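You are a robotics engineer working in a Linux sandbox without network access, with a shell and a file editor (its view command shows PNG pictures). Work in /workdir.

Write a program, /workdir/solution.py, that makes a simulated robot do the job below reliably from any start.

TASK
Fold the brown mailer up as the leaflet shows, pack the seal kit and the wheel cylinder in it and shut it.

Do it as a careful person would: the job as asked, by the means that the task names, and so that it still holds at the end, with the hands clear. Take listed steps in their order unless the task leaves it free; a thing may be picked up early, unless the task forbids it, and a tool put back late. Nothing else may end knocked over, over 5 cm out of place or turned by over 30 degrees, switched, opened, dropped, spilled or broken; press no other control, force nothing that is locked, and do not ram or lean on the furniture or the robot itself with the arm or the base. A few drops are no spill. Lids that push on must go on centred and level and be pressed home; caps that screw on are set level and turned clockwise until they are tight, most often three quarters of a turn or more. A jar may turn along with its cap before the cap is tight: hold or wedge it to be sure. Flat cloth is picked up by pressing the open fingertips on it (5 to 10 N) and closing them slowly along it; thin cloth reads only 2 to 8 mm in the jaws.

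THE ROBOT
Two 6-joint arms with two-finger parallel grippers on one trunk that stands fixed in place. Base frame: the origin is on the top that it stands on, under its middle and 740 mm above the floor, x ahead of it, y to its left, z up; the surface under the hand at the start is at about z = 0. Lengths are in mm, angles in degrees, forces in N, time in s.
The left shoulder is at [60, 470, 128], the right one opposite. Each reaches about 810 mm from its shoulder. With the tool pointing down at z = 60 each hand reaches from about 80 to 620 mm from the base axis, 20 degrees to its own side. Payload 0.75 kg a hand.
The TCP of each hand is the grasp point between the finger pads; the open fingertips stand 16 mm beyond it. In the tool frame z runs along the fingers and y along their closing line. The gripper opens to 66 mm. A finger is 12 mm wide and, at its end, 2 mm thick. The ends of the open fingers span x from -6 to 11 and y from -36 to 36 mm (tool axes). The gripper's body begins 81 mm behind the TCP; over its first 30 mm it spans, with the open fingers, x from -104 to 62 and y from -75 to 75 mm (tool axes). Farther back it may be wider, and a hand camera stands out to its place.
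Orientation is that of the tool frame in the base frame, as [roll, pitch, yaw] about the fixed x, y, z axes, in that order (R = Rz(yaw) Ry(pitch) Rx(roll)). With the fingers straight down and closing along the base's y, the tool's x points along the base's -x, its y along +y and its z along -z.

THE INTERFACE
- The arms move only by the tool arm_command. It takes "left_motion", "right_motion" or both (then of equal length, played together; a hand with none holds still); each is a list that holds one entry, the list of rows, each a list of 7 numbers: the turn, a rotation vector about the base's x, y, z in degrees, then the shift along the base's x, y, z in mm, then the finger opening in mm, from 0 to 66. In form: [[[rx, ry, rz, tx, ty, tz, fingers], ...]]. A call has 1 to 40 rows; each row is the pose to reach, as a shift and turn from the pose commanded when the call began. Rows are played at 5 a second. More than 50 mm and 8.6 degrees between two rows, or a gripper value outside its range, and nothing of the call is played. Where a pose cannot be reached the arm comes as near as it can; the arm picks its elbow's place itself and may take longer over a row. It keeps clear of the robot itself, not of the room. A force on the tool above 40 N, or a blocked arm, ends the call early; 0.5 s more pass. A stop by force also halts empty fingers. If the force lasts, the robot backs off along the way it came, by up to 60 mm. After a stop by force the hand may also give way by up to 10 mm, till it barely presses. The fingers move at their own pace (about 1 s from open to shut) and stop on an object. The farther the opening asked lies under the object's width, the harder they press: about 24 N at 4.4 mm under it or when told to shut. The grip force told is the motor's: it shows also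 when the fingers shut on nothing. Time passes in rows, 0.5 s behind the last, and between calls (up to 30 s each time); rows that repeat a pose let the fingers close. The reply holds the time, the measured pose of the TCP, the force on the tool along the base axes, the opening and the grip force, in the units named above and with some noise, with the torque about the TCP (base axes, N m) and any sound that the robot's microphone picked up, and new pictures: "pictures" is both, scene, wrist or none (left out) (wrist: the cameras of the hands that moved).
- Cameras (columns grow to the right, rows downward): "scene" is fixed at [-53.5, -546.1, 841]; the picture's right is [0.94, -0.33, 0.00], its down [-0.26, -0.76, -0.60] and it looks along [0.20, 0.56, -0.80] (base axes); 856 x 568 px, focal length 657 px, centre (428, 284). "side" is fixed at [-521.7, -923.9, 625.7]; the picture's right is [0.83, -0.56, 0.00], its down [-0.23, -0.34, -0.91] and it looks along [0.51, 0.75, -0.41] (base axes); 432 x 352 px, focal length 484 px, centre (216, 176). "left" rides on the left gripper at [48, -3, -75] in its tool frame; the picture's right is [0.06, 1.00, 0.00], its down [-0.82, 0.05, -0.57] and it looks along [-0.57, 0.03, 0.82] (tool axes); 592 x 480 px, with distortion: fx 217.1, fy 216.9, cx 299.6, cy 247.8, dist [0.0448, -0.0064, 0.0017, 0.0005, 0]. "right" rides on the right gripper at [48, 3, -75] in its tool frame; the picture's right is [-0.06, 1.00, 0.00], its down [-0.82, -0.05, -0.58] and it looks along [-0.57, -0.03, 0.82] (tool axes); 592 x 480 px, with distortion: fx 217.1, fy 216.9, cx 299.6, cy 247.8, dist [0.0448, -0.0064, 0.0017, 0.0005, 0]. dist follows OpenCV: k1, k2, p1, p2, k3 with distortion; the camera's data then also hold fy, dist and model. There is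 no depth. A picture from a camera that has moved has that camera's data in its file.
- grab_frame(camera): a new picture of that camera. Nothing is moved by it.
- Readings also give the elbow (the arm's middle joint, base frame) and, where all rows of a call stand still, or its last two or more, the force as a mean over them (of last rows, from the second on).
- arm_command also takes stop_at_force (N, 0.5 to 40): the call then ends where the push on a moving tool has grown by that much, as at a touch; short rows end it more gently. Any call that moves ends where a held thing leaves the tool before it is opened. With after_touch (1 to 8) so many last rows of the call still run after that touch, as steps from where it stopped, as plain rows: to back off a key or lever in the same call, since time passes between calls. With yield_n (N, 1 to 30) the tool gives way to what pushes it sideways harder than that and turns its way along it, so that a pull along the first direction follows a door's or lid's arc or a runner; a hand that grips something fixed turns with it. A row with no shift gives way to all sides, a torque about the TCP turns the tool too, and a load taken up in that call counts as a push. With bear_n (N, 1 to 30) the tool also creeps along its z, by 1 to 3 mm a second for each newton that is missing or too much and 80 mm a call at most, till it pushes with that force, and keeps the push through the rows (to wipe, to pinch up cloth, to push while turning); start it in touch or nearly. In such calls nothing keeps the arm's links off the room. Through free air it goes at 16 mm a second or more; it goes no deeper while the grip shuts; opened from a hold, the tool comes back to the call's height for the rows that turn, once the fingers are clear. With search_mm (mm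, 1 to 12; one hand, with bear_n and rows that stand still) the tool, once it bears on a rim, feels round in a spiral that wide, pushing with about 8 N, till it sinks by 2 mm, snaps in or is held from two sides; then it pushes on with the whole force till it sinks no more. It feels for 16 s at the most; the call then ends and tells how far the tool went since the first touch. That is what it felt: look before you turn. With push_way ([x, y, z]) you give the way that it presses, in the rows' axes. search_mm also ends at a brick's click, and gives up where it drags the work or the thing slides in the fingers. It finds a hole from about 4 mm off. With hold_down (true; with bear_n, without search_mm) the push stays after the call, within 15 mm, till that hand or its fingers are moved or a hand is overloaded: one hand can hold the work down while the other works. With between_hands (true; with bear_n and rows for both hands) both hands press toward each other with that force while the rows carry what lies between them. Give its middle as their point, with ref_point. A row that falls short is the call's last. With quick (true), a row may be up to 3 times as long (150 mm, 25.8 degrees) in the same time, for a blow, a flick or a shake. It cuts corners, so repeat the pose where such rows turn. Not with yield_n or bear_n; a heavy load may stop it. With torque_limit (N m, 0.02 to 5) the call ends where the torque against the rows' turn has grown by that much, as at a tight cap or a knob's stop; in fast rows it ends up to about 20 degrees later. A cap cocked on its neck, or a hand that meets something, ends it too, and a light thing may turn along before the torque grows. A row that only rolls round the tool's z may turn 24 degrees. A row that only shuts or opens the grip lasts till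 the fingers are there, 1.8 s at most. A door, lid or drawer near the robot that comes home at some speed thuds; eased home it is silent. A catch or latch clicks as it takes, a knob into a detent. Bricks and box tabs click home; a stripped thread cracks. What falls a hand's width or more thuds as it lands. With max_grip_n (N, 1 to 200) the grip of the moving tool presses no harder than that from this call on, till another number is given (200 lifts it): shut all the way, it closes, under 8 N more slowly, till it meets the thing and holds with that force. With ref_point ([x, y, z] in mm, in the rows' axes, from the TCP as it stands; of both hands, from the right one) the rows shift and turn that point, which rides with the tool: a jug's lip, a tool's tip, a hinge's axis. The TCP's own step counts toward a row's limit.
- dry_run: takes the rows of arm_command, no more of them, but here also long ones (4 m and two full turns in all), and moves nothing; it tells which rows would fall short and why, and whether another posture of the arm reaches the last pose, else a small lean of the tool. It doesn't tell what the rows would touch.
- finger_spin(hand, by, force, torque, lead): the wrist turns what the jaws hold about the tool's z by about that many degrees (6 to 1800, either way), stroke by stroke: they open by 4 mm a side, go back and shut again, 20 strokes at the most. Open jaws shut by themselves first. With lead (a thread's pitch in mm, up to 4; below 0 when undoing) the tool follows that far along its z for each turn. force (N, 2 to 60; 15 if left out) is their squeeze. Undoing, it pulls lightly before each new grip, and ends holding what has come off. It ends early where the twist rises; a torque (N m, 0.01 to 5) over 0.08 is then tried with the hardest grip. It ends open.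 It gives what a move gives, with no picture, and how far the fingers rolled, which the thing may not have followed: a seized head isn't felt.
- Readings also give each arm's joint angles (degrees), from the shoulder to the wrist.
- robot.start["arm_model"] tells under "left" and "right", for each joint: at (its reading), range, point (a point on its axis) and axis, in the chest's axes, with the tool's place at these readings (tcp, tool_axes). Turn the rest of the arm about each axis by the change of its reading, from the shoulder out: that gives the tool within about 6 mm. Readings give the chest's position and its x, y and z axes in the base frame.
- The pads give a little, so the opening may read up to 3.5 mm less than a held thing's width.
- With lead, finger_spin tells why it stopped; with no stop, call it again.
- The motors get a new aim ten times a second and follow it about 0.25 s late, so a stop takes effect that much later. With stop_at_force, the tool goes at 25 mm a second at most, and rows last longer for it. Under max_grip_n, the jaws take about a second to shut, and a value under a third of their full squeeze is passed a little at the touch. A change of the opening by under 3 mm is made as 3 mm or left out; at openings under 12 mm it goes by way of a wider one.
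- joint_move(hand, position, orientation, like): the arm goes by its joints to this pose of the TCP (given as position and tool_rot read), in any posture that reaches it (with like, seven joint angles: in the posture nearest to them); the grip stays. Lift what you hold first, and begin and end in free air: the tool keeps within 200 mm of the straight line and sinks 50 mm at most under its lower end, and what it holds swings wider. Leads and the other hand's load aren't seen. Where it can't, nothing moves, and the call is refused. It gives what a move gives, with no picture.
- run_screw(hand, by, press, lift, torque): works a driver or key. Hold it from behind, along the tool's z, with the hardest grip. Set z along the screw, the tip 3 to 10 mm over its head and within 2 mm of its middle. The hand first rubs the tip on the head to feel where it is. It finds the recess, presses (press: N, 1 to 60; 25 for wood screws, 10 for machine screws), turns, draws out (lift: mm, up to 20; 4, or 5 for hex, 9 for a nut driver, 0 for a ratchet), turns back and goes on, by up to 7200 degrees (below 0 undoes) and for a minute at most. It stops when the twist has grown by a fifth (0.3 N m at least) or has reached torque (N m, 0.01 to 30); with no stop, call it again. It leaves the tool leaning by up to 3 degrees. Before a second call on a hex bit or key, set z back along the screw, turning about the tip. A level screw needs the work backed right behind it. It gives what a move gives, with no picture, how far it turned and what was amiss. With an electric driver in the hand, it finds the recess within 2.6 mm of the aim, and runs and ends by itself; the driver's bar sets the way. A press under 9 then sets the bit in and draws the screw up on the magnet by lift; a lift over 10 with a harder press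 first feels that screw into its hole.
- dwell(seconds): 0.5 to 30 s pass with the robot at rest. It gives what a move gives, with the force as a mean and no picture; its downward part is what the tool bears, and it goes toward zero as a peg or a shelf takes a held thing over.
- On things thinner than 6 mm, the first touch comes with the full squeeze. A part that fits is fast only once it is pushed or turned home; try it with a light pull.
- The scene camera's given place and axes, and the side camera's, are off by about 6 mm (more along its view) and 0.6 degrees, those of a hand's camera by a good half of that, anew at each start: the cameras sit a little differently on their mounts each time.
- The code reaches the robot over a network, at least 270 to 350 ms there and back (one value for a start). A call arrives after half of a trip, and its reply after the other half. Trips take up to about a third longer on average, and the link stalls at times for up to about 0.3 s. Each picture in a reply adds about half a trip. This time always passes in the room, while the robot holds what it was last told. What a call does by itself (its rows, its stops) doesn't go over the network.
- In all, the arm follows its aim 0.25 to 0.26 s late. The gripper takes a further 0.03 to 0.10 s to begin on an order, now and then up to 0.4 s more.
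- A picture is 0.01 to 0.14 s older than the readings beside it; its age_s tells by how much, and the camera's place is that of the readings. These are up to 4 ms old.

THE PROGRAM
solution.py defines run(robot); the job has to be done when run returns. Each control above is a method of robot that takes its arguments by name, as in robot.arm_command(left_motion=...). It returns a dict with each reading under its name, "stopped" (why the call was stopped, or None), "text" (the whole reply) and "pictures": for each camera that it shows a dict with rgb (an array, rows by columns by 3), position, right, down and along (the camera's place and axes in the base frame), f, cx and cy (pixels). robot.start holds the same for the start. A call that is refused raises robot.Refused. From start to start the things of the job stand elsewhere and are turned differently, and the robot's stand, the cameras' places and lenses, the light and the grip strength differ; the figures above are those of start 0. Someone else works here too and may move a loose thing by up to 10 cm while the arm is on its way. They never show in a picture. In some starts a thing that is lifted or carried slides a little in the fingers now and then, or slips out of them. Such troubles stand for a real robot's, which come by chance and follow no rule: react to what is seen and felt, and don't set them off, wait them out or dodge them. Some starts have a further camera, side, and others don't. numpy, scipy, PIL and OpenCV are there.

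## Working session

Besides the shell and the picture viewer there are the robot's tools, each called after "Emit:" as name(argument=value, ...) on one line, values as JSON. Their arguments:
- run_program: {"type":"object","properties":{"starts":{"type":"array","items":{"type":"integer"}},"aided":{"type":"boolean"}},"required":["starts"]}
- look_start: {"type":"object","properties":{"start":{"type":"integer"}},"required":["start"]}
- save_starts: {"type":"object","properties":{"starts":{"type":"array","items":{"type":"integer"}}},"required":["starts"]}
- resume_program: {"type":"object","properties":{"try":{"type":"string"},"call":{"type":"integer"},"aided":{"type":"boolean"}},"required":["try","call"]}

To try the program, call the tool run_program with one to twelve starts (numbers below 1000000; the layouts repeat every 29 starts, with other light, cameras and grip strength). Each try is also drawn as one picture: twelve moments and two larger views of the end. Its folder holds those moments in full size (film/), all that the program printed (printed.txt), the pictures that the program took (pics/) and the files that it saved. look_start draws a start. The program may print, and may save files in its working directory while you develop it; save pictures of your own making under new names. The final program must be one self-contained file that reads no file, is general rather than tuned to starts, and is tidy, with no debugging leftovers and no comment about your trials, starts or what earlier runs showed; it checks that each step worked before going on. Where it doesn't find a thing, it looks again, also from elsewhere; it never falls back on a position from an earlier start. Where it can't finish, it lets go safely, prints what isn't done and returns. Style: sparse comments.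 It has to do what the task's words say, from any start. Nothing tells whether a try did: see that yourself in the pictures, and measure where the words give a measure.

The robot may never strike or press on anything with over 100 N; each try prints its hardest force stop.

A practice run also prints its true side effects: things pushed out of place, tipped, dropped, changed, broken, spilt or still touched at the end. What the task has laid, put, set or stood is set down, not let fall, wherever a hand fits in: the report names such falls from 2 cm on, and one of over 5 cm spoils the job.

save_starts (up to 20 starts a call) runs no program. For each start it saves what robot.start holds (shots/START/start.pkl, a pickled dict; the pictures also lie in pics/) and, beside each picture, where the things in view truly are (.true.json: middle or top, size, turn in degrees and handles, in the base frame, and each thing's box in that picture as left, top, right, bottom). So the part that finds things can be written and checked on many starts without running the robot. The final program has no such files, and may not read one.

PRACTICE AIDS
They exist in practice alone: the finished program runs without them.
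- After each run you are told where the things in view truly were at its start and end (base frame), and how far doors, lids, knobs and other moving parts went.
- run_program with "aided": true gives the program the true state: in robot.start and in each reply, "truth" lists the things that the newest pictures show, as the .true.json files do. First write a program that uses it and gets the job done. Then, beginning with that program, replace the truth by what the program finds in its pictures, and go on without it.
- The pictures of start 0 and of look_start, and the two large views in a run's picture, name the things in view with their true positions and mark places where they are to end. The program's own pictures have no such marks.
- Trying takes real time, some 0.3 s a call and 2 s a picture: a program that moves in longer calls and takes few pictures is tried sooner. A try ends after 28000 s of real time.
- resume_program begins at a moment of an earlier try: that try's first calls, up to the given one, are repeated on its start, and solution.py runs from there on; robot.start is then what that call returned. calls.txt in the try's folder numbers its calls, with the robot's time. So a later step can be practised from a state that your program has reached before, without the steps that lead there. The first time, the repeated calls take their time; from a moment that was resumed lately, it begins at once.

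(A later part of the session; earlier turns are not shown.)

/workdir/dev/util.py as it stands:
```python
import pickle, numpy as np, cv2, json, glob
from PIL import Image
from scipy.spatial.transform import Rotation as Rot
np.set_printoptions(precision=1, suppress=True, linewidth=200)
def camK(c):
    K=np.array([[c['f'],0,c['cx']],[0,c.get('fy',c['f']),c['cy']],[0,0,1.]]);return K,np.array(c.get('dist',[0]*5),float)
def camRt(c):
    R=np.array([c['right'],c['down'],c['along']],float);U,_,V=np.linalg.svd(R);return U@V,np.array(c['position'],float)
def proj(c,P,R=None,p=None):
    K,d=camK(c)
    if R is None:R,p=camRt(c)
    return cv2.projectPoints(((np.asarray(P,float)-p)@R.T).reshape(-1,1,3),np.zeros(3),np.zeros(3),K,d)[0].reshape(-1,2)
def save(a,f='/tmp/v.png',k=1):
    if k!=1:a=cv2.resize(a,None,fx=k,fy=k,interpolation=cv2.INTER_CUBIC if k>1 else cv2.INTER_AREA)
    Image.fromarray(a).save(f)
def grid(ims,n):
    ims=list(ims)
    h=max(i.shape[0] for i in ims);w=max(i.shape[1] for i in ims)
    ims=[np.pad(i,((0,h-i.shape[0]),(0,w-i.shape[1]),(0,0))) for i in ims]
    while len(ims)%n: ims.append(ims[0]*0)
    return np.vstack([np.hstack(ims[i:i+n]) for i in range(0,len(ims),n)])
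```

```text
truly, parts that move: brown mailer right lid wing turns from 90 (shut) to 0 (open) degrees: 0 at the start, -9.8 to 172 on the way, 94.3 at the end; brown mailer tuck flap turns from 90 (shut) to 0 (open) degrees: -0 at the start, -0 to 132.5 on the way, 88.2 at the end; brown mailer lid turns from 90 (shut) to 0 (open) degrees: -0 at the start, -34 to 91.5 on the way, 91.4 at the end; brown mailer right back ear turns from 90 (shut) to 0 (open) degrees: 0 at the start, -77.9 to 165.3 on the way, 89.5 at the end; brown mailer back wall turns from 90 (shut) to 0 (open) degrees: -0 at the start, -0.1 to 163.2 on the way, 91.2 at the end; brown mailer left lid wing turns from 90 (shut) to 0 (open) degrees: 0 at the start, -0.9 to 172 on the way, 94.2 at the end; brown mailer right outer wall turns from 90 (shut) to 0 (open) degrees: -0 at the start, -0.1 to 90.4 on the way, 89.6 at the end; brown mailer left back ear turns from 90 (shut) to 0 (open) degrees: 0 at the start, -77.9 to 164.1 on the way, 89.5 at the end

start 32: the program ran to its end; ended at 1320 s after 808 calls; force stops 0; side effects: none; picture: runs/090_start32/film.png
truly, at the start (base frame, mm): brown mailer middle [122.0, 178.0, 2.0], turned -113.0 degrees; seal kit middle [18.0, -189.0, 20.0], turned 84.0 degrees; brown mailer inside top [126.0, 176.0, 3.0], turned -113.0 degrees; wheel cylinder middle [114.0, -199.0, 25.0], turned 84.0 degrees; brown mailer right lid wing middle [236.0, 20.0, 2.0], turned to 0.0 degrees (shut 90.0, open 0.0); brown mailer tuck flap middle [348.0, 82.0, 2.0], turned to -0.0 degrees (shut 90.0, open 0.0); brown mailer left lid wing middle [314.0, 206.0, 2.0], turned to 0.0 degrees (shut 90.0, open 0.0); brown mailer left back ear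 middle [240.0, 244.0, 2.0], turned to 0.0 degrees (shut 90.0, open 0.0); box leaflet middle [534.0, 172.0, 133.0], turned -111.0 degrees; brown mailer lid middle [275.0, 113.0, 2.0], turned to -0.0 degrees (shut 90.0, open 0.0); brown mailer left inner wall middle [197.0, 354.0, 2.0], turned to -0.0 degrees (shut 90.0, open 0.0); brown mailer left wall top middle [183.0, 322.0, 2.0], turned to -0.0 degrees (shut 90.0, open 0.0); brown mailer left outer wall middle [169.0, 289.0, 2.0], turned to -0.0 degrees (shut 90.0, open 0.0); brown mailer right back ear middle [156.0, 46.0, 2.0], turned to 0.0 degrees (shut 90.0, open 0.0); brown mailer back wall middle [200.0, 145.0, 2.0], turned to -0.0 degrees (shut 90.0, open 0.0); blue shorts middle [346.0, -374.0, 33.0], its own corners (two of the hem, then the upper outer ends) [[337.0, -426.0, 1.0], [454.0, -421.0, 1.0], [468.0, -313.0, 3.0], [319.0, -286.0, 3.0]], the middle of its top edge [424.0, -357.0, 1.0], 18% lying open
truly, at the end (base frame, mm): brown mailer middle [276.0, 52.0, 2.0], turned -93.0 degrees; seal kit middle [273.0, 32.0, 11.0], turned -2.0 degrees; brown mailer inside top [280.0, 51.0, 3.0], turned -93.0 degrees; wheel cylinder middle [278.0, 96.0, 16.0], turned 179.0 degrees; brown mailer left wall top middle [280.0, 137.0, 67.0], turned to 81.7 degrees (shut 90.0, open 0.0); brown mailer lid middle [276.0, 52.0, 64.0], turned to 91.3 degrees (shut 90.0, open 0.0); brown mailer left inner wall middle [280.0, 133.0, 36.0], turned to 97.5 degrees (shut 90.0, open 0.0); brown mailer left front ear middle [251.0, 138.0, 33.0], turned to 89.5 degrees (shut 90.0, open 0.0); brown mailer left outer wall middle [281.0, 140.0, 34.0], turned to 89.6 degrees (shut 90.0, open 0.0); brown mailer front wall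 middle [224.0, 55.0, 34.0], turned to 89.2 degrees (shut 90.0, open 0.0); brown mailer tuck flap middle [227.0, 54.0, 33.0], turned to 88.3 degrees (shut 90.0, open 0.0); brown mailer right wall top middle [271.0, -33.0, 67.0], turned to 82.4 degrees (shut 90.0, open 0.0); brown mailer left back ear middle [308.0, 135.0, 32.0], turned to 89.5 degrees (shut 90.0, open 0.0); goods board middle [63.0, -194.0, 6.0], turned 84.0 degrees; brown mailer back wall middle [326.0, 49.0, 34.0], turned to 91.2 degrees (shut 90.0, open 0.0); blue shorts middle [346.0, -374.0, 33.0], its own corners (two of the hem, then the upper outer ends) [[337.0, -426.0, 1.0], [454.0, -421.0, 1.0], [468.0, -313.0, 3.0], [319.0, -286.0, 3.0]], the middle of its top edge [424.0, -357.0, 1.0], 18% lying open
truly, parts that move: brown mailer right lid wing turns from 90 (shut) to 0 (open) degrees: 0 at the start, -11.1 to 172 on the way, 94 at the end; brown mailer tuck flap turns from 90 (shut) to 0 (open) degrees: -0 at the start, -0 to 131.9 on the way, 88.3 at the end; brown mailer left lid wing turns from 90 (shut) to 0 (open) degrees: 0 at the start, -0.9 to 172 on the way, 94.2 at the end; brown mailer left back ear turns from 90 (shut) to 0 (open) degrees: 0 at the start, -77.7 to 167 on the way, 89.5 at the end; brown mailer lid turns from 90 (shut) to 0 (open) degrees: -0 at the start, -33.6 to 91.5 on the way, 91.3 at the end; brown mailer left inner wall turns from 90 (shut) to 0 (open) degrees: -0 at the start, -0 to 110.1 on the way, 97.5 at the end; brown mailer left wall top turns from 90 (shut) to 0 (open) degrees: -0 at the start, -0.2 to 99.5 on the way, 81.7 at the end; brown mailer left outer wall turns from 90 (shut) to 0 (open) degrees: -0 at the start, -0.1 to 90.4 on the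 way, 89.6 at the end
```

```bash
cd /workdir; for r in runs/090_*; do echo -n "$r: "; awk '/^==/{s=$2} /NOT MET|BLOCKED|FAILED|ASTRAY|UNREACH|REFUSED|again|tour miss/{printf "%s:%s %s; ", s,$1,$2}' $r/log.txt; echo; done; echo; cat runs/090_start25/log.txt | cut -c1-220 | tail -60
```

```text
runs/090_start16: 
runs/090_start17: close:NOT MET; close:BLOCKED Lost; close:ASTRAY ; close:BLOCKED Blocked; close:ASTRAY ; close:BLOCKED Blocked; close:FAILED close; 
runs/090_start19: start:tour miss; 
runs/090_start20: flip_left:BLOCKED Blocked; hold_right:ASTRAY ; 
runs/090_start23: 
runs/090_start25: turn1:BLOCKED Lost; turn1:FAILED turn1; 
runs/090_start26: 
runs/090_start27: 
runs/090_start28: ear_b2L:NOT MET; 
runs/090_start30: ear_b2L:NOT MET; 
runs/090_start31: turn1:UNREACHABLE right; 
runs/090_start32: turn1:UNREACHABLE right; 

== start
  free place [ 62.3 180.3 -32.9] ([61.0, 181.0, 2.0], -33.0)
  cal [ 62.3 180.3 -32.9] 1551 1578 [ 0.   0.2 -0.3 -1.4  0.5 -1.3  0.2 -1.2 -1.8  0.1 -0.2 -0.  -6.5  0.3  7.3  0.2 -0.3  0. ] [ 0.9 -0.1 -0.4 -1.3 -1.4  1.4  0.1  0.8 -1.5 -0.1  0.2  0.  -0.3 -1.4  4.3 -0.3  0.1  0. ] 
== turn1
  stage 0.5 [ 92. 166.   0.] 10.043817288531358 [100.  80.   3.] [ 160. -100.    3.] 166.77736411711643
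  seen 0.96 1
24 look t 42.6 ([61.0, 181.0, 2.0], -33.0, 0) 
  fine [1.2 0.  0.1]
  hold l [-0.2  0.2 -0.8] F [-0.5  1.2 10.8]
  hold r [-1.3  1.6 -2.4] F [1.4 0.6 9.9]
29 moved l tip [ 46.1 132.5   2.2] err [ 9.6 -4.9 -0.8] F [11. -7. 14.] w 0.0
29 moved r tip [201.1  63.3   5.1] err [-7.4  1.1 -2.4] F [  0. -24.  11.] w 0.0
  seen 0.88 1
32 look t 56.5 ([77.0, 184.0, 2.0], 3.0, 0) 
  fine [1.4 0.6 0.4]
33 >> stopped in row 3 (left hand): the force on the tool passed its limit at 42 N 
  seen 0.90 1
40 look t 67.4 ([78.0, 180.0, 2.0], 4.0, 0) 
  fine [ 1.2 -0.2  0.2]
  stage 0.7 [113.1 166.    0. ] 38.374088420782606 [190.  50.   3.] [  50. -110.    3.] 169.92844256432184
  seen 0.90 1
44 look t 72.0 ([78.0, 180.0, 2.0], 4.0, 0) 
  fine [ 1.3 -0.   0.2]
  hold l [-0.3  0.9 -0.8] F [ 1.8 -0.9 12.8]
  hold r [ 0.3  2.3 -2.8] F [ 0.9 -1.5 10.3]
48 moved l tip [157.5 140.3   2.4] err [ 8.1 -6.5 -0.6] F [10. -9. 14.] w 0.0
48 moved r tip [128.6 -57.    3.4] err [-12.3   6.3  -4.1] F [-15. -20.  11.] w 0.0
  seen 0.93 1
51 look t 83.8 ([106.0, 181.0, 2.0], 36.0, 0) 
  fine [ 0.7 -0.4 -0.1]
52 >> stopped in row 3 (left hand): the force on the tool passed its limit at 40 N 
  seen 0.28 3
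59 look t 94.5 ([127.0, 143.0, 50.0], 32.0, 10) back=-2 bearR=-4 outerR=-6
  WRONG [ 6.  42.7  3.9]
  BLOCKED Lost
62 blocked t 94.5 ([127.0, 141.0, 49.0], 32.0, 12) back=-2 bearR=-4 outerR=-5
  seen 0.12 3
69 look t 114.7 ([140.0, 104.0, 113.0], 33.0, 12) back=-2 bearR=-4 outerR=-5
  WRONG [18.3 81.9  2.9]
  seen 0.14 3
79 look t 138.3 ([250.0, 15.0, 202.0], -21.0, 21) back=-8 bearR=26 outerR=-16
  WRONG [-18.7 218.5  56.9] back=-1/-8 bearR=0/26 outerR=-0/-16
  seen 0.01 3
88 look t 152.8 ([295.0, 12.0, 196.0], -22.0, 23) back=-7 bearR=22 outerR=-15
  WRONG [-53.4 247.3  57.9] back=-1/-7 bearR=0/22 outerR=-0/-15
  seen 0.01 3
97 look t 167.5 ([283.0, -47.0, 18.0], -17.0, 9) front=2 back=3 lid=3 tuck=2 bearR=11 outerR=-5
  WRONG [ -9.1 288.1  52.9] back=-1/3 bearR=0/11
FAILED turn1
100 failed t 167.5 ([283.0, -47.0, 18.0], -17.0, 9) front=2 back=3 lid=3 tuck=2 bearR=11 outerR=-5
```

```bash
cd /workdir; awk '/^== pack/{p=1} p' runs/090_start17/log.txt | cut -c1-230 | grep -v '^  fine' | head -150
```

```text
== pack
  sight error [1.4 0.7 0. ] 0
  seek seal kit [[array([ 137.5, -207.5,   12. ]), np.float64(82.88875608266954)]]
  sight error [0.8 1.1 0. ] -1
  sight 110 [[array([ 138. , -206.9,   12. ]), np.float64(82.38512491300614)]]
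  sight error [0.1 1.2 0. ] -1
  sight 48 [[array([ 138.2, -206.2,   12. ]), np.float64(82.44380283982822)]]
  sank [ 138.5 -209.4   12.5] lag -0.6 2.7 [-1.1  2.2 15.7]
582 grip r tip [-135.3 -263.    15.3] err [2.3 2.3 1.3] F [-1. -4.  0.] w 44.0
584 lifted t 939.2 ([268.0, 61.0, 2.0], 1.0, 0) fearL=90 bearL=90 outerL=90 topL=80 innerL=99 fearR=90 outerR=90 topR=81 innerR=98
  seen 0.85 1
590 look t 946.2 ([268.0, 61.0, 2.0], 1.0, 0) front=89 back=89 lid=-11 tuck=16 topL=80 innerL=99 fearR=90 bearR=90 outerR=90 topR=81 innerR=98
  slide 6
  sank [270.1  40.2  11.3] lag 0.4 3.0 [ 1.5  5.4 10.5]
603 down r tip [  0.1 -19.   11.3] err [ 2.1 -0.   3. ] F [ 2.  5. 10.] w 44.0
607 goods t 967.5 ([268.0, 61.0, 2.0], 2.0, 0) front=89 back=89 lid=-11 tuck=16 topL=80 innerL=99 fearR=90 bearR=90 outerR=90 topR=81 innerR=98
  PLACED seal kit (array([  0. , -17.2,  11. ]), 1.0, 0)
  sight error [2.7 2.2 0. ] -1
  seek wheel cylinder [[array([  50.3, -197.8,   12. ]), np.float64(82.4030840045192)]]
  sight error [1.7 2.  0. ] 0
  sight 110 [[array([  50.2, -196.7,   12. ]), np.float64(83.14487747524043)]]
  sight error [1.3 1.6 0. ] -1
  sight 48 [[array([  49.9, -196.3,   12. ]), np.float64(82.37614033781514)]]
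  sank [  47.3 -213.    20.6] lag -0.4 1.8 [-1.7  1.7 11.4]
623 grip r tip [-229.6 -262.7   23.5] err [-0.3  3.5  1.4] F [ 0. -6.  1.] w 30.4
625 lifted t 995.0 ([268.0, 61.0, 2.0], 2.0, 0) front=89 lid=-11 tuck=16 fearL=90 bearL=90 outerL=90 topL=80 innerL=99 fearR=90 topR=81
  seen 0.90 1
631 look t 1002.3 ([268.0, 61.0, 2.0], 2.0, 0) front=89 back=89 lid=-11 tuck=16 fearL=90 bearL=90 outerL=90 topL=80 innerL=99 topR=81 innerR=98
  slide 6
636 >> stopped in row 2 (right hand): the held thing left the tool
  seek wheel cylinder []
  seek wheel cylinder []
  seek wheel cylinder []
  seek wheel cylinder []
  seek wheel cylinder []
  sight error [ 0.9 -4.2  0. ] 0
661 goods t 1042.8 ([272.0, 61.0, 2.0], 1.0, 0) front=89 back=89 lid=-11 tuck=16 fearL=90 outerL=90 topL=80 innerL=99 topR=81 innerR=98
  PLACED wheel cylinder (array([ 9. , 48.4, 16. ]), -6.0, 0)
  seen 0.92 1
666 look t 1049.8 ([272.0, 61.0, 2.0], 1.0, 0) fearL=90 outerL=90 topL=80 innerL=99 fearR=90 bearR=89 outerR=90 topR=81 innerR=98
== wingR
  seen 0.90 1
671 look t 1057.1 ([272.0, 61.0, 2.0], 1.0, 0) front=89 back=89 lid=-11 tuck=16 fearL=90 bearL=90 outerL=90 topL=80 innerL=99 topR=81
676 wall l tip [-5.9 83.4 43.2] err [ 1.8 -1.4 -0.5] F [-4.  4. 12.] w 8.4
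  seen 0.94 1
679 look t 1068.6 ([274.0, 61.0, 2.0], 0.0, 0) front=89 back=89 lid=-11 fearL=90 bearL=90 outerL=90 topL=80 innerL=100 fearR=90 topR=81 innerR=98
  seen 0.87 1
700 look t 1101.3 ([278.0, 61.0, 2.0], 2.0, 0) front=90 back=90 lid=-7 tuck=16 fearL=90 bearL=90 outerL=90 topL=81 innerL=100 wingR=94 topR=81
== wingL
  seen 0.91 1
709 look t 1121.0 ([275.0, 62.0, 2.0], 2.0, 0) front=89 back=90 lid=-7 tuck=16 fearL=90 topL=81 fearR=90 bearR=90 wingR=94 outerR=90 topR=81 innerR=98
714 wall r tip [ -6.9 -83.1  42. ] err [ 1.1  1.3 -0.6] F [-4.  1. 16.] w 8.4
  seen 0.92 1
717 look t 1132.7 ([276.0, 63.0, 2.0], 3.0, 0) front=89 back=90 lid=-7 fearL=90 topL=81 innerL=98 fearR=90 bearR=90 wingR=94 outerR=90 topR=81 innerR=99
  WRONG [ 1.1 -1.9 -0.2] front=94/89
  seen 0.89 1
738 look t 1165.4 ([280.0, 63.0, 2.0], 1.0, 0) front=89 back=90 lid=-5 bearL=90 wingL=94 topL=81 fearR=90 bearR=90 wingR=94 outerR=90 topR=82 innerR=99
== tuck_down
  seen 0.87 1
743 look t 1174.6 ([280.0, 63.0, 2.0], 1.0, 0) front=89 back=90 lid=-5 tuck=16 wingL=94 innerL=98 fearR=90 bearR=90 wingR=94 outerR=90 topR=82 innerR=99
  seen 0.87 1
757 look t 1194.9 ([281.0, 63.0, 2.0], 1.0, 0) front=90 back=90 lid=-3 tuck=68 wingL=94 topL=81 fearR=90 bearR=90 wingR=94 outerR=90 topR=82 innerR=99
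== close
  seen 0.93 1
766 look t 1212.8 ([277.0, 64.0, 2.0], 0.0, 0) lid=-3 tuck=68 fearL=90 bearL=90 wingL=94 outerL=90 topL=81 innerL=98 wingR=94 outerR=90 topR=82
771 >> stopped in row 2 (left hand): the held thing left the tool
785 shut l tip [-51.2   6.5  80.3] err [ 6.1 -8.  28.4] F [ 2.  5. 34.] w 64.2
  seen 0.87 1
790 look t 1249.9 ([280.0, 61.0, 2.0], -2.0, 0) front=89 back=90 lid=85 tuck=94 fearL=90 wingL=94 outerL=90 topL=81 innerL=98 fearR=90 wingR=94 topR=82
  WRONG [ 1.1 -1.2  0.2] tuck=85/94 wingR=86/94
  NOT MET {'lid': 85}
  seen 0.92 1
795 look t 1255.6 ([280.0, 61.0, 2.0], -2.0, 0) front=89 back=90 lid=85 tuck=94 fearL=90 bearL=90 wingL=94 outerL=90 topL=81 innerL=98 wingR=94
  WRONG [ 1.3 -1.2  0.2] tuck=85/94 wingR=86/94
813 shut l tip [-54.9  10.   67.3] err [-1.1 -0.8 -1. ] F [ 2. -0.  6.] w 65.7
  seen 0.88 3
818 look t 1292.2 ([282.0, -24.0, 2.0], 1.0, 0) front=89 lid=79 tuck=99 fearL=90 bearL=90 wingL=93 outerL=90 topL=81 innerL=98 fearR=90 wingR=94 topR=82
  WRONG [ 1.  -2.   0.2] tuck=83/99 wingL=81/93
  BLOCKED Lost
821 blocked t 1292.2 ([282.0, -24.0, 2.0], 1.0, 0) front=89 lid=79 tuck=99 fearL=90 bearL=90 wingL=93 outerL=90 topL=81 innerL=98 fearR=90 wingR=94 topR=82
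  seen 0.89 1
828 look t 1306.0 ([282.0, -24.0, 2.0], 1.0, 0) front=89 lid=79 tuck=99 fearL=90 bearL=90 wingL=93 outerL=90 topL=81 innerL=98 fearR=90 wingR=94 topR=82
  WRONG [ 0.8 -2.1  0.3] tuck=83/99 wingL=80/93
  ASTRAY
  seen 0.92 1
833 look t 1313.3 ([282.0, -24.0, 2.0], 1.0, 0) front=89 back=90 lid=79 tuck=99 wingL=93 topL=81 fearR=90 bearR=90 wingR=94 outerR=90 topR=82 innerR=98
  WRONG [ 1.  -2.7  0.2] tuck=84/99 wingL=80/93
837 >> stopped in row 3 (right hand): the force on the tool passed its limit at 44 N 
  BLOCKED Blocked
840 blocked t 1321.2 ([292.0, -15.0, 2.0], 4.0, 0) front=89 back=89 lid=86 tuck=93 wingL=92 topL=81 fearR=90 bearR=90 wingR=94 outerR=90 topR=82 innerR=98
  seen 0.85 1
847 look t 1330.0 ([292.0, -15.0, 2.0], 4.0, 0) front=89 back=89 lid=86 tuck=94 wingL=92 topL=81 fearR=90 bearR=90 wingR=94 outerR=90 topR=82 innerR=98
  WRONG [ 0.8 -2.6 -0.2] tuck=83/94 wingL=80/92
  ASTRAY
  seen 0.90 1
852 look t 1334.6 ([292.0, -15.0, 2.0], 4.0, 0) front=89 back=89 lid=86 tuck=94 wingL=92 topL=81 fearR=90 bearR=90 wingR=94 outerR=90 topR=82 innerR=98
  WRONG [ 1.  -2.5 -0.3] tuck=83/94 wingL=80/92
856 >> stopped in row 2 (right hand): the force on the tool passed its limit at 52 N 
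  BLOCKED Blocked
859 blocked t 1342.0 ([299.0, -7.0, 2.0], 6.0, 0) front=89 back=88 lid=87 tuck=92 wingL=92 topL=81 fearR=90 bearR=89 wingR=94 outerR=90 topR=82 innerR=98
  seen 0.86 1
866 look t 1350.9 ([299.0, -7.0, 2.0], 6.0, 0) front=89 back=89 lid=86 tuck=94 wingL=93 topL=81 fearR=90 bearR=90 wingR=94 outerR=90 topR=82 innerR=98
  WRONG [ 1.1 -2.5  0.2] tuck=83/94 wingL=80/93
FAILED close
869 failed t 1350.9 ([299.0, -7.0, 2.0], 6.0, 0) front=89 back=89 lid=86 tuck=94 wingL=93 topL=81 fearR=90 bearR=90 wingR=94 outerR=90 topR=82 innerR=98
```

```bash
cd /workdir; ls runs/090_start25/ | tr '\n' ' ' | cut -c1-1500; echo; ./v.py @090_start25 w=640 n=2 '051_look_scene' '049_look*' '053_*' '054_*' '055_*' '060_*' 2>&1 | tail -3
```

```text
001_tour_scene.pkl 003_tour_left.pkl 004_tour_right.pkl 006_tour_left.pkl 007_tour_right.pkl 009_tour_left.pkl 010_tour_right.pkl 012_tour_left.pkl 013_tour_right.pkl 015_tour_left.pkl 016_tour_right.pkl 018_tour_left.pkl 019_tour_right.pkl 020_tour_scene.pkl 022_look_scene.pkl 023_look_left.pkl 024_look_right.pkl 030_look_scene.pkl 031_look_left.pkl 032_look_right.pkl 038_look_scene.pkl 039_look_left.pkl 040_look_right.pkl 042_look_scene.pkl 043_look_left.pkl 044_look_right.pkl 049_look_scene.pkl 050_look_left.pkl 051_look_right.pkl 057_look_scene.pkl 058_look_left.pkl 059_look_right.pkl 060_blocked_scene.pkl 061_blocked_left.pkl 062_blocked_right.pkl 067_look_scene.pkl 068_look_left.pkl 069_look_right.pkl 077_look_scene.pkl 078_look_left.pkl 079_look_right.pkl 086_look_scene.pkl 087_look_left.pkl 088_look_right.pkl 095_look_scene.pkl 096_look_left.pkl 097_look_right.pkl 098_failed_scene.pkl 099_failed_left.pkl 100_failed_right.pkl calls.txt film film.png log.txt pics printed.txt solution.py state_start.pkl 
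```

```bash
cd /workdir; cat dev/arm.py
```

```text
def frame(z, x):
    z = unit(z); x = unit(np.asarray(x, float) - z * np.dot(x, z))
    return np.column_stack([x, np.cross(z, x), z])
DOWN = frame([0, 0, -1], [-1, 0, 0])
def aim(heading, tilt, roll=0):
    """Fingers lean by tilt from straight down toward heading; at roll 0 they close across that heading."""
    return Rz(heading) @ rotv([0, -tilt, 0]) @ Rz(roll) @ DOWN
JOINTS = [0, 1, 3, 4, 5, 6]
TIP = A(2., 0, 16)
class Kin:
    def __init__(s, m, chest):
        s.q0 = A(*m['at'])[JOINTS]; s.range = np.array(m['range'], float)[JOINTS] + (1.5, -1.5)
        s.axis = [unit(m['axis'][j]) for j in JOINTS]; s.point = [A(*m['point'][j]) + chest for j in JOINTS]
        s.tcp = A(*m['tcp']) + chest
        U, _, V = np.linalg.svd(np.array(m['tool_axes'], float).T); s.tool = U @ V
    def warped(s, e):
        """The same arm with errors in the zeros of its joints, and with its foot shifted and tilted."""
        k = copy.copy(s); Q = rotv(e[9:12]); move = lambda p: Q @ (p - s.point[0]) + s.point[0] + e[6:9]
        k.q0, k.axis, k.point, k.tcp, k.tool = s.q0 - e[:6], [Q @ a for a in s.axis], [move(p) for p in s.point], move(s.tcp), Q @ s.tool
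        return k
    def fk(s, q, full=False):
        R, t, ax, pt = np.eye(3), np.zeros(3), [], []
        for a0, p0, d in zip(s.axis, s.point, q - s.q0):
            a, p = R @ a0, R @ p0 + t; ax.append(a); pt.append(p)
            Q = rotv(a * d); R = Q @ R; t = Q @ (t - p) + p
        p, R = R @ s.tcp + t, R @ s.tool
        if not full: return p, R
        ax, pt = np.array(ax), np.array(pt)
        return p, R, np.r_[np.radians(np.cross(ax, p - pt)).T, ax.T], pt
    def ik(s, p, R, q, turn=3, off=A(0, 0, 0)):
        W = A(1, 1, 1, turn, turn, turn)
        for _ in range(60):
            p1, R1, J, _ = s.fk(q, True); p1 = p1 + R1 @ off
            if off.any(): J[:3] += np.radians(np.cross(J[3:].T, R1 @ off)).T
            e = np.r_[p - p1, np.degrees(cv2.Rodrigues(R @ R1.T)[0].ravel())] * W
            if np.abs(e).max() < .02: break
            pull = (J.T @ (W * e)); J = J * W[:, None] * np.where(pull > 0, q < s.range[:, 1], q > s.range[:, 0]); d = np.linalg.solve(J.T @ J + np.eye(6) * .01, J.T @ e)
            q = np.clip(q + d * 15 / max(15, np.abs(d).max()), *s.range.T)
        return q, np.abs(e).max()
    def solve(s, p, R):
        """Joint angles for a pose with the wrist bent downward, or None."""
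        w = p - R[:, 2] * 200 - s.point[0]; w0 = s.point[4] - s.point[0]
        q1 = s.q0[0] + s.axis[0][2] * ((np.degrees(np.arctan2(w[1], w[0]) - np.arctan2(w0[1], w0[0])) + 180) % 360 - 180)
        for q6 in (0, 120, -120):
            q, err = s.ik(p, R, A(q1, 10, 100, 0, 60, q6))
            if err < 1 and q[4] > 0 and abs(q[3]) < 150: return q
class Hand:
    def __init__(s, bot, name):
        s.bot, s.name = bot, name
        s.real = s.kin = Kin(bot.last['arm_model'][name], A(0, 0, round(bot.last['chest position'][2])))
        s.way = np.zeros(6); s.bias = np.zeros(6)
        s.drag = A(.22, 1., .45, .12, .18, .05); s.doubt = np.array([np.diag([.1, (.35 * f) ** 2]) for f in s.drag]); s.learnt = s.q()
        s.aim = s.q(); s.cmd = s.kin.fk(s.aim + s.lead(s.aim))
        s.grip = float(np.clip(round(s.width()), 0, 66))
    def get(s, k): return np.array(s.bot.last[s.name + '_' + k], float)
    def width(s): return float(s.get('gripper_width'))
    def read(s): return s.get('position'), rpy(s.get('tool_rot'))
    def q(s):
        q = s.get('joint angles')[JOINTS]; p, R, J, _ = s.kin.fk(q, True); J = J[:3]
        return q + J.T @ np.linalg.solve(J @ J.T + np.eye(3) * .3, s.get('position') - p)
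    def true(s): return s.real.fk(s.q())
    def tip(s, off=TIP):
        p, R = s.true(); return p + R @ off
    def lead(s, q):
        """How far the command has to run ahead of each joint: sag under the arm's weight and friction."""
        r = s.stretch(q)
        return A(0, -.55 * r, -.45, 0, -.05, 0) + s.drag * s.way * A(1, .35 + .75 * r, 1, 1, 1, 1) + s.bias
    def stretch(s, q):
        pt = s.kin.fk(q, True)[3]; return np.linalg.norm(pt[4, :2] - pt[0, :2]) / 450
    def learn(s):
        """Takes what the joints still lack, at rest in free air, into the estimates of sag and friction."""
        q = s.q(); miss = s.aim - q; moved = np.abs(q - s.learnt).max()
        for j, w in enumerate(s.way * A(1, .35 + .75 * s.stretch(q), 1, 1, 1, 1)):
            P = s.doubt[j] + np.diag([.02 + min(moved, 40) * .002, .0005]); H = A(1, w); K = P @ H / (H @ P @ H)
            s.bias[j] = np.clip(s.bias[j] + K[0] * miss[j], -3, 3); s.drag[j] = np.clip(s.drag[j] + K[1] * miss[j], 0, 2); s.doubt[j] = P - np.outer(K, H @ P)
        s.aim = s.learnt = q
    def rebase(s):
        s.cmd = s.read(); s.aim = s.q(); s.way = np.zeros(6); s.bias = np.zeros(6)
    def sunk(s, by): s.cmd = s.cmd[0] + by, s.cmd[1]
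    def aimed(s, off=TIP):
        p, R = s.real.fk(s.aim); return p + R @ off, R
    def rows(s, way, speed, turn, off):
        p, R = s.aimed(off); q = s.aim; g = s.grip; out = []
        for w in way:
            w = (*w, None, None)
            p1 = p if w[0] is None else np.asarray(w[0], float); R1 = R if w[1] is None else w[1]; g1 = g if w[2] is None else w[2]
            d = logr(R1 @ R.T)
            n = max(1, int(np.ceil(max(np.linalg.norm(p1 - p) / speed, np.linalg.norm(d) / turn) - 1e-3)))
            for k in range(1, n + 1):
                Rk = rotv(d * k / n) @ R; pk = p + (p1 - p) * k / n
                last = q; q, err = s.real.ik(pk - Rk @ off, Rk, q)
                if err > 1: log('UNREACHABLE', s.name, pk, q, err); q, err = s.real.ik(pk, Rk, last, .6, off)
                if err > 20 or np.abs(q - last).max() > 60: raise Blocked
                out.append((q, g + (g1 - g) * k / n))
            p, R, g = p1, R1, g1
        return out
    def swing(s, p, R, grip, off=TIP):
        """Rows to a pose far off: the point goes straight, the wrist turns the way its joints allow."""
        q0, q1 = s.aim, s.real.solve(p - R @ off, R); p0 = s.aimed(off)[0]
        if q1 is None or abs(q1 - q0)[3:].max() < 60: return [(p, R, grip)]
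        Rs = [s.real.fk(q0 + (q1 - q0) * t)[1] for t in np.linspace(0, 1, 9)]
        return [(p0 + (p - p0) * k / 8, Rs[k], grip) for k in range(1, 9)]
    def play(s, rows):
        p0, R0 = s.cmd; out = []
        for q, s.grip in rows:
            s.way = np.clip(s.way + (q - s.aim) / .08, -1, 1); s.aim = q
            p, R = s.kin.fk(q + s.lead(q)); step, turn = p - s.cmd[0], logr(R @ s.cmd[1].T)
            k = 1 / max(1, np.linalg.norm(step) / 49, np.linalg.norm(turn) / 8.5)
            s.cmd = p, R = s.cmd[0] + k * step, rotv(k * turn) @ s.cmd[1]
            out.append([*map(float, logr(R @ R0.T)), *map(float, p - p0), float(s.grip)])
        return [out]
class Blocked(Exception):
    """A move met something."""
class Lost(Blocked):
    """The mailer is not where it was thought to be."""
class Failed(Exception):
    """A step cannot be done."""
DOWNWARD = dict(push_way=[0, 0, -1])
class Bot:
    def __init__(s, robot):
        s.r = robot; s.last = robot.start; s.box = Mailer(); s.holds = {}; s.seated, s.packed = set(), set(); s.clicks = 0; s.station = s.load = None
        s.L, s.R = s.hands = Hand(s, 'left'), Hand(s, 'right')
    def call(s, name, **a):
        r = getattr(s.r, name)(**a)
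        if 'left_position' in r: s.last = r
        s.clicks += 'click' in r.get('text', '')
        return r
    def go(s, ways, speed=30, turn=6.5, hold=1, off=TIP, renew=True, **kw):
        """Moves hands through waypoints (place, orientation, opening). It goes on after a stop that was not their fault."""
        rows = {h: h.rows(w, speed, turn, off) for h, w in ways.items()}; n = max(len(v) for v in rows.values()) + hold; i = stops = 0
        for v in rows.values(): v += [v[-1]] * (n - len(v))
        while i < n:
            r = s.call('arm_command', **{h.name + '_motion': h.play(v[i:i + 40]) for h, v in rows.items()}, **kw)
            if not r['stopped']:
                for h in ways:
                    if h.name + ' hand out of reach' in r['text']: h.rebase()
                i += 40; continue
            stops += 1; guilty = [h for h in s.hands if '(%s hand)' % h.name in r['text'] and 'left the tool' not in r['stopped']]
            for h in s.hands: h.rebase()
            for h in list(s.holds):
                tag, force = s.holds.pop(h)
                if h in ways: continue
                if renew and force: before = h.tip(); s.press([h], force * (.85 if h in guilty else 1), tag); s.box.p = s.box.p + (h.tip() - before) * (.8, .8, 0)
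                else: s.holds[h] = None if tag != 'wall' else tag, 0
            if stops > 2 or any(h in ways for h in guilty): raise Blocked
            i += int(np.argmin(sum(np.array([np.abs(q - h.aim).max() for q, _ in v[i:i + 40]]) for h, v in rows.items())))
        return r
    def press(s, hands, force, tag):
        """Bears down on the work, and keeps doing so."""
        for f in force * A(1, .8, .6):
            try: s.go({h: [(None,)] for h in hands}, hold=7, bear_n=float(f), **DOWNWARD); break
            except Blocked: continue
        s.holds.update(dict.fromkeys(hands, (tag, f)))
    def holding(s, h, tag): return s.holds.get(h, (None,))[0] == tag
    def settle(s, goals, off=TIP, tol=1., n=3):
        for _ in range(n):
            bad = {h: [g] for h, g in goals.items() if np.linalg.norm(h.tip(off) - g[0]) > tol}
            for h in goals: h.learn()
            if not bad: break
            s.go(bad, off=off)
    def resync(s, h):
        """Sets the commanded pose anew, in free air, after pressing has shifted it."""
        s.holds.pop(h, None); h.cmd = p, R = h.kin.fk(h.aim + h.lead(h.aim))
        try: s.call('joint_move', hand=h.name, position=[*map(float, p)], orientation=[*map(float, Rot.from_matrix(R).as_euler('xyz', degrees=True))])
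        except s.r.Refused: log('REFUSED'); h.cmd = h.kin.fk(h.q() + h.lead(h.aim)); h.aim = h.q()
```

```bash
cd /workdir; cat dev/act.py; cat dev/track.py; cat v.py
```

```text
def pad(R, width): return finger(R, -UP, width)
def finger(R, way, width):
    """The tip of the finger that lies toward a way."""
    return TIP + A(0, width / 2, 0) * np.sign(R[:, 1] @ way + 1e-9)
def corners(R, width): return (grid((-6, 11), (-width / 2 - 2, width / 2 + 2), (16,)) - TIP) @ R.T
def sole(R, width=0):
    """The lowest point of the fingertips, from their middle."""
    C = corners(R, width); w = np.exp(C[:, 2].min() - C[:, 2]); return A(*(w @ C / w.sum())[:2], C[:, 2].min())
def give(h):
    """How far the arm yields upward, in mm per N."""
    return .1 + .9 * (np.linalg.norm((h.tip() - h.kin.point[0])[:2]) / 600) ** 2
def travel(b, h, *poses, grip=0, off=TIP):
    for p, R in poses: b.go({h: h.swing(p, R, grip, off)}, off=off, hold=0)
def touch(b, h, p, R, off):
    """Sets a fingertip lightly on the table."""
    p = p + ((R @ (off - TIP))[2] - sole(R, h.grip)[2]) * UP
    b.go({h: [(p + 20 * UP, R), (p + 9 * UP,)]}, off=off, speed=8)
    b.settle({h: (p + 6 * UP, R)}, off=off, n=2)
    b.go({h: [(p - max(2, 3 * give(h)) * UP,)]}, off=off, speed=4)
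    for _ in range(4):
        z = h.tip(off)[2]; b.go({h: [(h.aimed(off)[0] - 1.5 * UP,)]}, off=off)
        if z - h.tip(off)[2] < .4: break
    log('  touch', h.name[0], 'z %.1f give %.2f pen %.1f' % (h.tip(off)[2] - p[2], give(h), (h.tip(off) - h.aimed(off)[0])[2]), 'F', h.get('force'))
def hold(b, goals, force, tag):
    """Presses on the card with the fingertips."""
    low = {h: p - sole(R, h.grip) for h, (p, R) in goals.items()}
    b.go({h: [(low[h] + 24 * UP, goals[h][1]), (low[h] + 8 * UP,)] for h in goals}, speed=14)
    b.settle({h: (low[h] + 5 * UP, goals[h][1]) for h in goals}, tol=2, n=1)
    b.go({h: [(low[h],)] for h in goals}, speed=4, hold=0); b.press(goals, force, tag)
    for h in goals: log('  hold', h.name[0], b.box.local(h.tip() - low[h] + b.box.p), 'F', h.get('force'))
def let_go(b, hands, by=60):
    """Lifts off the card. Shut fingertips rock on the way, as they can catch in it."""
    hands = [h for h in hands if h in b.holds]
    def way(h):
        p, R = h.tip(), h.aimed()[1]; rock = [(p + z * UP, R @ rotv([0, a, 0])) for z, a in ((8, 0), (14, 16), (21, -3)) if h.grip == 0]
        return rock + [(p + 25 * UP, R), (p + 25 * UP - (by - 25) * R[:, 2],)]
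    if hands: b.go({h: way(h) for h in hands}, speed=20, hold=0)
    for h in hands: b.resync(h)
def sink(b, h, z):
    """Lowers the hand in small steps till it rests on something, or down to z."""
    lag = lambda: h.tip()[2] - h.aimed()[0][2]; free = lag()
    while h.aimed()[0][2] > z and lag() < free + 2: b.go({h: [(h.aimed()[0] - 1.8 * UP,)]}, hold=0)
    log('  sank', h.tip(), 'lag %.1f %.1f' % (free, lag()), h.get('force'))
def back_out(b, h):
    """Draws a hand that is near the work back along its fingers."""
    for _ in range(3):
        p, R = h.true(); b.holds.pop(h, None)
        if p[2] > 230 or np.linalg.norm(p - b.box.p) > 260 and p[2] > 90: break
        try:
            if h.get('gripper_force') > 4 and h.width() > 2: b.go({h: [(None, None, min(66, h.width() + 14))]}, hold=3, max_grip_n=200)
            b.go({h: [(h.tip() - 25 * R[:, 2],), (h.tip() - 75 * R[:, 2] + 10 * UP,)]}, speed=12, max_grip_n=200); break
        except Blocked: continue
    b.resync(h)
def follow(b, h, way, off=TIP, most=28, near=2.5, tries=3):
    """Goes through poses under load, one at a time, and leads by what the arm has yielded so far."""
    lag, start = np.zeros(3), b.box.p
    for k, (p, *rest) in enumerate(way + way[-1:] * tries):
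        p = p + b.box.p - start
        b.go({h: [(p + lag, *rest)]}, speed=9, off=off, hold=0); lack = p - h.tip(off)
        if k >= len(way) - 1: log('    lack', lack @ Rz(b.box.yaw), 'lag', lag @ Rz(b.box.yaw), 'F', (h.get('force') @ Rz(b.box.yaw)).round(), 'other', (b.L if h is b.R else b.R).get('force').round())
        if k >= len(way) - 1 and np.linalg.norm(lack) < near: break
        lag = lag + .85 * lack; lag *= min(1, most / np.linalg.norm(lag))
def steer(b, h, way, loose=A(0, 0, 0), **kw):
    """Like follow, but with time for the fingers at each pose. Along loose the hand may stay off."""
    lag, start = np.zeros(3), b.box.p
    for p, *rest in way:
        p = p + b.box.p - start; b.go({h: [(p + lag, *rest)]}, speed=10, **kw); lack = p - h.tip(); lag += .7 * (lack - loose * (loose @ lack)); peek(b, 'steer', h.name)
    return lag
def arc(at, a0, a1, step=9): return [at(a) for a in np.linspace(a0, a1, int(abs(a1 - a0) / step) + 2)[1:]]
def blend(m, a0, a1, R0, R1): return lambda a: m.aim(*(A(*R0) + (A(*R1) - R0) * np.clip((a - a0) / (a1 - a0), 0, 1)))
FLANKS = np.array([(x, y * (2 + .44 * d), -d) for d in np.arange(0, 60, 1.) for x in (min(-8, -5 - .33 * d), max(9, 5 + .33 * d)) for y in (-1, 1)])
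def face(m, name, u, v, R, top=99, inner=False):
    """Where the shut fingertips are when they, or their flanks up to top above them, bear on a panel's outer (or inner) face, for each angle of its crease."""
    _, _, out, shape = PANELS[name]; rest = max(np.dot(shape, out)) - np.dot((u, v), out)
    def at(a, **others):
        F, t = m.frames(**{name: a}, **others)[name]; n = F[:, 2] * (-1 if inner else 1); Q = R(a) if callable(R) else R; P = FLANKS @ Q.T
        return F @ A(u, v, 3 * inner) + t - n * (P @ n)[(P @ F @ A(*out, 0) < rest) & (P[:, 2] < top)].max(), Q
    return at
def clasp(b, h, pose):
    """Takes an upright wall in the jaws from above."""
    p, Q = pose(); travel(b, h, (p - 80 * Q[:, 2], Q), grip=40); look(b); p, Q = pose()
    b.settle({h: (p - 45 * Q[:, 2], Q)}, n=2); b.go({h: [(p,)]}, speed=12); b.settle({h: (p, Q)}, n=1, tol=2); b.go({h: [(None, None, 0)]}, hold=6)
def unclasp(b, h):
    b.go({h: [(None, None, 36)]}, hold=3); b.go({h: [(h.tip() - 80 * h.true()[1][:, 2],)]}, speed=15, hold=0); b.resync(h)
STATIONS = dict(back=(148, 166, 53), front=(270, 158, 11), R=(236, 162, 8), L=(264, 58, 0))
def carry(b, h, pose, station, slack=6, **expect):
    """Slides the mailer to a station by one of its walls. The wall bends before the mailer follows, so a second try aims beyond."""
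    m, b.station = b.box, station; x, y, yaw = STATIONS[station]; lead = np.zeros(3)
    for k in range(5):
        miss = A(x, y, 0) - m.p
        if abs(yaw - m.yaw) < 2.5 + k and np.linalg.norm(miss) < slack + 3 * k: return
        if k == 4: raise Failed
        if k: lead += .7 * miss * min(1, 25 / np.linalg.norm(miss))
        clasp(b, h, pose); before = A(*m.p[:2], m.yaw); R = Rz(yaw - m.yaw); goal = A(x, y, 1.5) + lead + R @ (h.tip() - m.p), R @ h.aimed()[1]
        b.go({h: [goal]}, speed=14, turn=3.5); b.settle({h: goal}, n=1, tol=2); show(b, 'carried', h); unclasp(b, h); look(b, place=A(x, y, yaw), was=before, **expect)
class Side:
    """The mailer as seen for the work on one side. Figures are given for the right one and mirrored for the left."""
    def __init__(s, b, end):
        s.m, s.end, s.k = b.box, end, 1 if end == 'R' else -1; s.work, s.hold = (b.R, b.L)[::s.k]
    def n(s, name): return name if name in PANELS else name + s.end
    def all(s, **angles): return {s.n(k): a for k, a in angles.items()}
    def at(s, u, v, z): return s.m.at(u, v * s.k, z)
    def way(s, u, v, z): return s.m.way(u, v * s.k, z)
    def aim(s, heading, tilt, roll): return s.m.aim(heading * s.k, tilt, roll * s.k)
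    def on(s, name, u, v, z=1.5, **angles): return s.m.on(s.n(name), u, v * s.k, z, **s.all(**angles))
    def face(s, name, u, v, R, **kw): return face(s.m, s.n(name), u, v * s.k, R, **kw)
    def angle(s, name): return s.m.angle[s.n(name)]
SLACK = dict(scene=(1., .15), left=(1., .3), right=(1., .3))
SEATED = dict(outer=90, top=80, inner=99.5, fear=89.5, bear=89.5)
LIMITS = [dict(outer=(-15, 96), front=(-5, 106), back=(-5, 106), lid=(-45, 101)).get(k.rstrip('LR'), (-75, 125)) for k in PANELS]
def stride(j):
    """The turn of a crease that moves the farthest edge by 6 mm."""
    return min(7, 340 / ((RIM_AT[MOVES[j, RIM_PANEL]] - CREASE_AT[j, :2]) @ list(PANELS.values())[j][2]).max())
def rate(views, place, bends):
    """How well a shape fits the pictures, less how unlikely it is."""
    F = layout(place, bends.x); total = -3 * np.log1p(((bends.x - bends.mean) / bends.doubt) ** 2).sum()
    for v in views:
        _, P, across, open_ = v.edges(F)
        if not len(P): continue
        inner, outer, *line = v.at(v.pixel(P + A(-3.2, 3.2, -1.6, 0, 1.6)[:, None, None] * across))
        step = np.minimum(np.hypot(*(inner - outer)[:, :2].T) / .3, 1) * np.minimum(1, np.where(open_, 2 - 2 * outer[:, 2], 1))
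        groove = np.clip((np.minimum(inner[:, 0], outer[:, 0]) - np.min(line, 0)[:, 0]) / .2, 0, 1) * ~open_
        total += np.nansum((.85 * step + .4 * groove) * np.minimum(1, 2 * inner[:, 2]) - np.where(open_, .38, .3))
    return total
def bend_search(views, place, bends, j, lo, hi):
    """Tries the angles of one crease. Returns how much the fit has gained."""
    def score(a): bends.x[j] = a; return rate(views, place, bends)
    angles = [bends.x[j], *np.arange(max(lo, LIMITS[j][0]), min(hi, LIMITS[j][1]), stride(j))]; scores = [score(a) for a in angles]
    bends.x[j] = angles[np.argmax(scores)]; return max(scores) - scores[0]
def fit(views, x, bends, before):
    """Fits pose and creases, from near the right place. Creases that may have moved are tried from their former angle to past the one expected."""
    for reach, step in (((28, 9), (7, 3)), ((6, 3), (3, 1.5))): x = place_search(views, x, bends.x, reach, step, A(*x[:2], 0))
    for v in views: v.learn(layout(x, bends.x))
    for j in np.flatnonzero(bends.doubt > 4.5): bend_search(views, x, bends, j, min(before[j], bends.x[j]) - 1.5 * bends.doubt[j], max(before[j], bends.x[j]) + 1.5 * bends.doubt[j])
    place, mean = Guess(x, (8, 8, 3)), bends.mean
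    for v in views: v.place = place
    for _ in range(2):
        bends.mean = np.where(np.abs(bends.x - mean) > 2 * bends.doubt, bends.x, mean); refine(views, bends, (6, 4))
        for v in views: v.learn(layout(place.x, bends.x))
        refine(views, bends, (3,)); gain = 0
        for j in np.flatnonzero(bends.doubt > 1):
            good, seen = support(views, MOVES[j])
            if seen - good > max(4, .35 * seen): gain += bend_search(views, place.x, bends, j, bends.x[j] - 35, bends.x[j] + 35)
        if gain < 1.5: break
    else: refine(views, bends, (5, 3))
    good, seen = support(views); bends.mean = mean
    return rate(views, place.x, bends), good / (seen + 10), place.x, bends.x
def look(b, doubt=12, place=None, was=None, others=(), **expect):
    """Updates the mailer from all cameras. expect gives the creases that were bent, others further shapes that it may have, place where it was slid to."""
    m = b.box; views = [take_view(b, name, slack) for name, slack in SLACK.items()]; before = A(*m.angle.values())
    fixed = {k + end: a for end in b.seated for k, a in SEATED.items()}; now = A(*m.p[:2], m.yaw); found = []
    shapes = [A(*{**m.angle, **expect, **k, **fixed}.values()) for k in ({}, *others)]
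    spread = [.1 if k in fixed or k == 'base' else doubt if k in expect and k[:3] != 'top' else 3 for k in PANELS]; reaches = [None, ((60, 21), (10, 3)), ((150, 50), (15, 6))]
    if place is not None: now = was * .15 + place * .85; reaches[0] = (20 + .3 * np.linalg.norm((place - was)[:2]), 6 + .3 * abs(place[2] - was[2])), (8, 3)
    for reach in reaches:
        for k, shape in enumerate(shapes):
            for v in views: v.own.x = np.zeros(6); v.update(); v.learn(None if reach else layout(now, shape))
            x = place_search(views, now, shape, *reach, A(*now[:2], 0)) if reach else now
            bends = Guess(shape, spread); score, *rest = fit(views, x, bends, shape if k else before); found.append((score - 3 * (k > 0), *rest))
        _, share, x, angles = max(found, key=lambda k: k[0])
        if share > .68: break
    log('  seen %.2f' % share, len(found))
    if share <= .4: m.angle.update(expect); raise Lost
    m.p, m.yaw = A(*x[:2], 0), x[2]; m.angle.update(zip(PANELS, angles))
    if place is None and (np.linalg.norm((x - now)[:2]) > 35 or abs(x[2] - now[2]) > 12): raise Lost
#!/usr/bin/env python3
"""v.py [run] pattern... : montage of saved pkl pictures of a run (default newest)"""
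import sys,os; sys.path.insert(0,'/workdir/dev')
from util import *
a=sys.argv[1:]
runs=sorted(glob.glob('/workdir/runs/*'),key=os.path.getmtime)
run=runs[-1]
if a and a[0].startswith('@'): run=sorted(glob.glob('/workdir/runs/'+a.pop(0)[1:]+'*'))[0]
W=420;n=3
while a and a[0][:2] in('w=','n='):
    k=a.pop(0)
    if k[0]=='w':W=int(k[2:])
    else:n=int(k[2:])
fs=[f for p in a for f in sorted(glob.glob(f'{run}/*{p}*.pkl')) if 'state_' not in f]
ims=[]
for f in fs:
    r,last=pickle.load(open(f,'rb'))
    for k,c in r['pictures'].items():
        im=c['rgb']
        if k in('scene','side'):
            m=[t for t in r.get('truth') or [] if t['name']=='brown mailer']
            ctr=np.array(m[0]['centre'] if m else [200,100,0.])+[20,0,50]
            q=proj(c,[ctr])[0];s=230*c['f']/np.linalg.norm(ctr-c['position'])
            M=np.array([[W/2/s,0,W/2-q[0]*W/2/s],[0,W/2/s,W*.405-q[1]*W/2/s]])
            im=cv2.warpAffine(im,M,(W,int(W*.81)),flags=cv2.INTER_CUBIC)
        else: im=cv2.resize(im[::-1,::-1],(W,int(W*.81)),interpolation=cv2.INTER_AREA)
        im=np.ascontiguousarray(im);cv2.putText(im,os.path.basename(f)[:-4],(3,14),0,.5,(255,0,0),1);ims.append(im)
save(grid(ims,min(n,len(ims))))
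```

```bash
cd /workdir; ./v.py @090_start25 w=500 n=3 '049_look' '050_look' '051_look' '057_look' '058_look' '059_look' '067_look' '077_look' '086_look'; sed -n 28,60p runs/090_start25/calls.txt | cut -c1-150
```

```text
28 52.0 s arm_command
29 56.5 s arm_command
30 56.8 s grab_frame
31 57.3 s grab_frame
32 57.8 s grab_frame
33 60.1 s arm_command
34 62.7 s arm_command
35 63.7 s joint_move
36 66.4 s arm_command
37 67.4 s joint_move
38 67.8 s grab_frame
39 68.3 s grab_frame
40 68.8 s grab_frame
41 72.0 s arm_command
42 72.3 s grab_frame
43 72.8 s grab_frame
44 73.3 s grab_frame
45 76.4 s arm_command
46 77.6 s arm_command
47 80.0 s arm_command
48 83.8 s arm_command
49 84.1 s grab_frame
50 84.6 s grab_frame
51 85.1 s grab_frame
52 87.0 s arm_command
53 89.7 s arm_command
54 90.8 s joint_move
55 93.4 s arm_command
56 94.5 s joint_move
57 94.9 s grab_frame
58 95.4 s grab_frame
59 95.9 s grab_frame
60 106.5 s grab_frame
```

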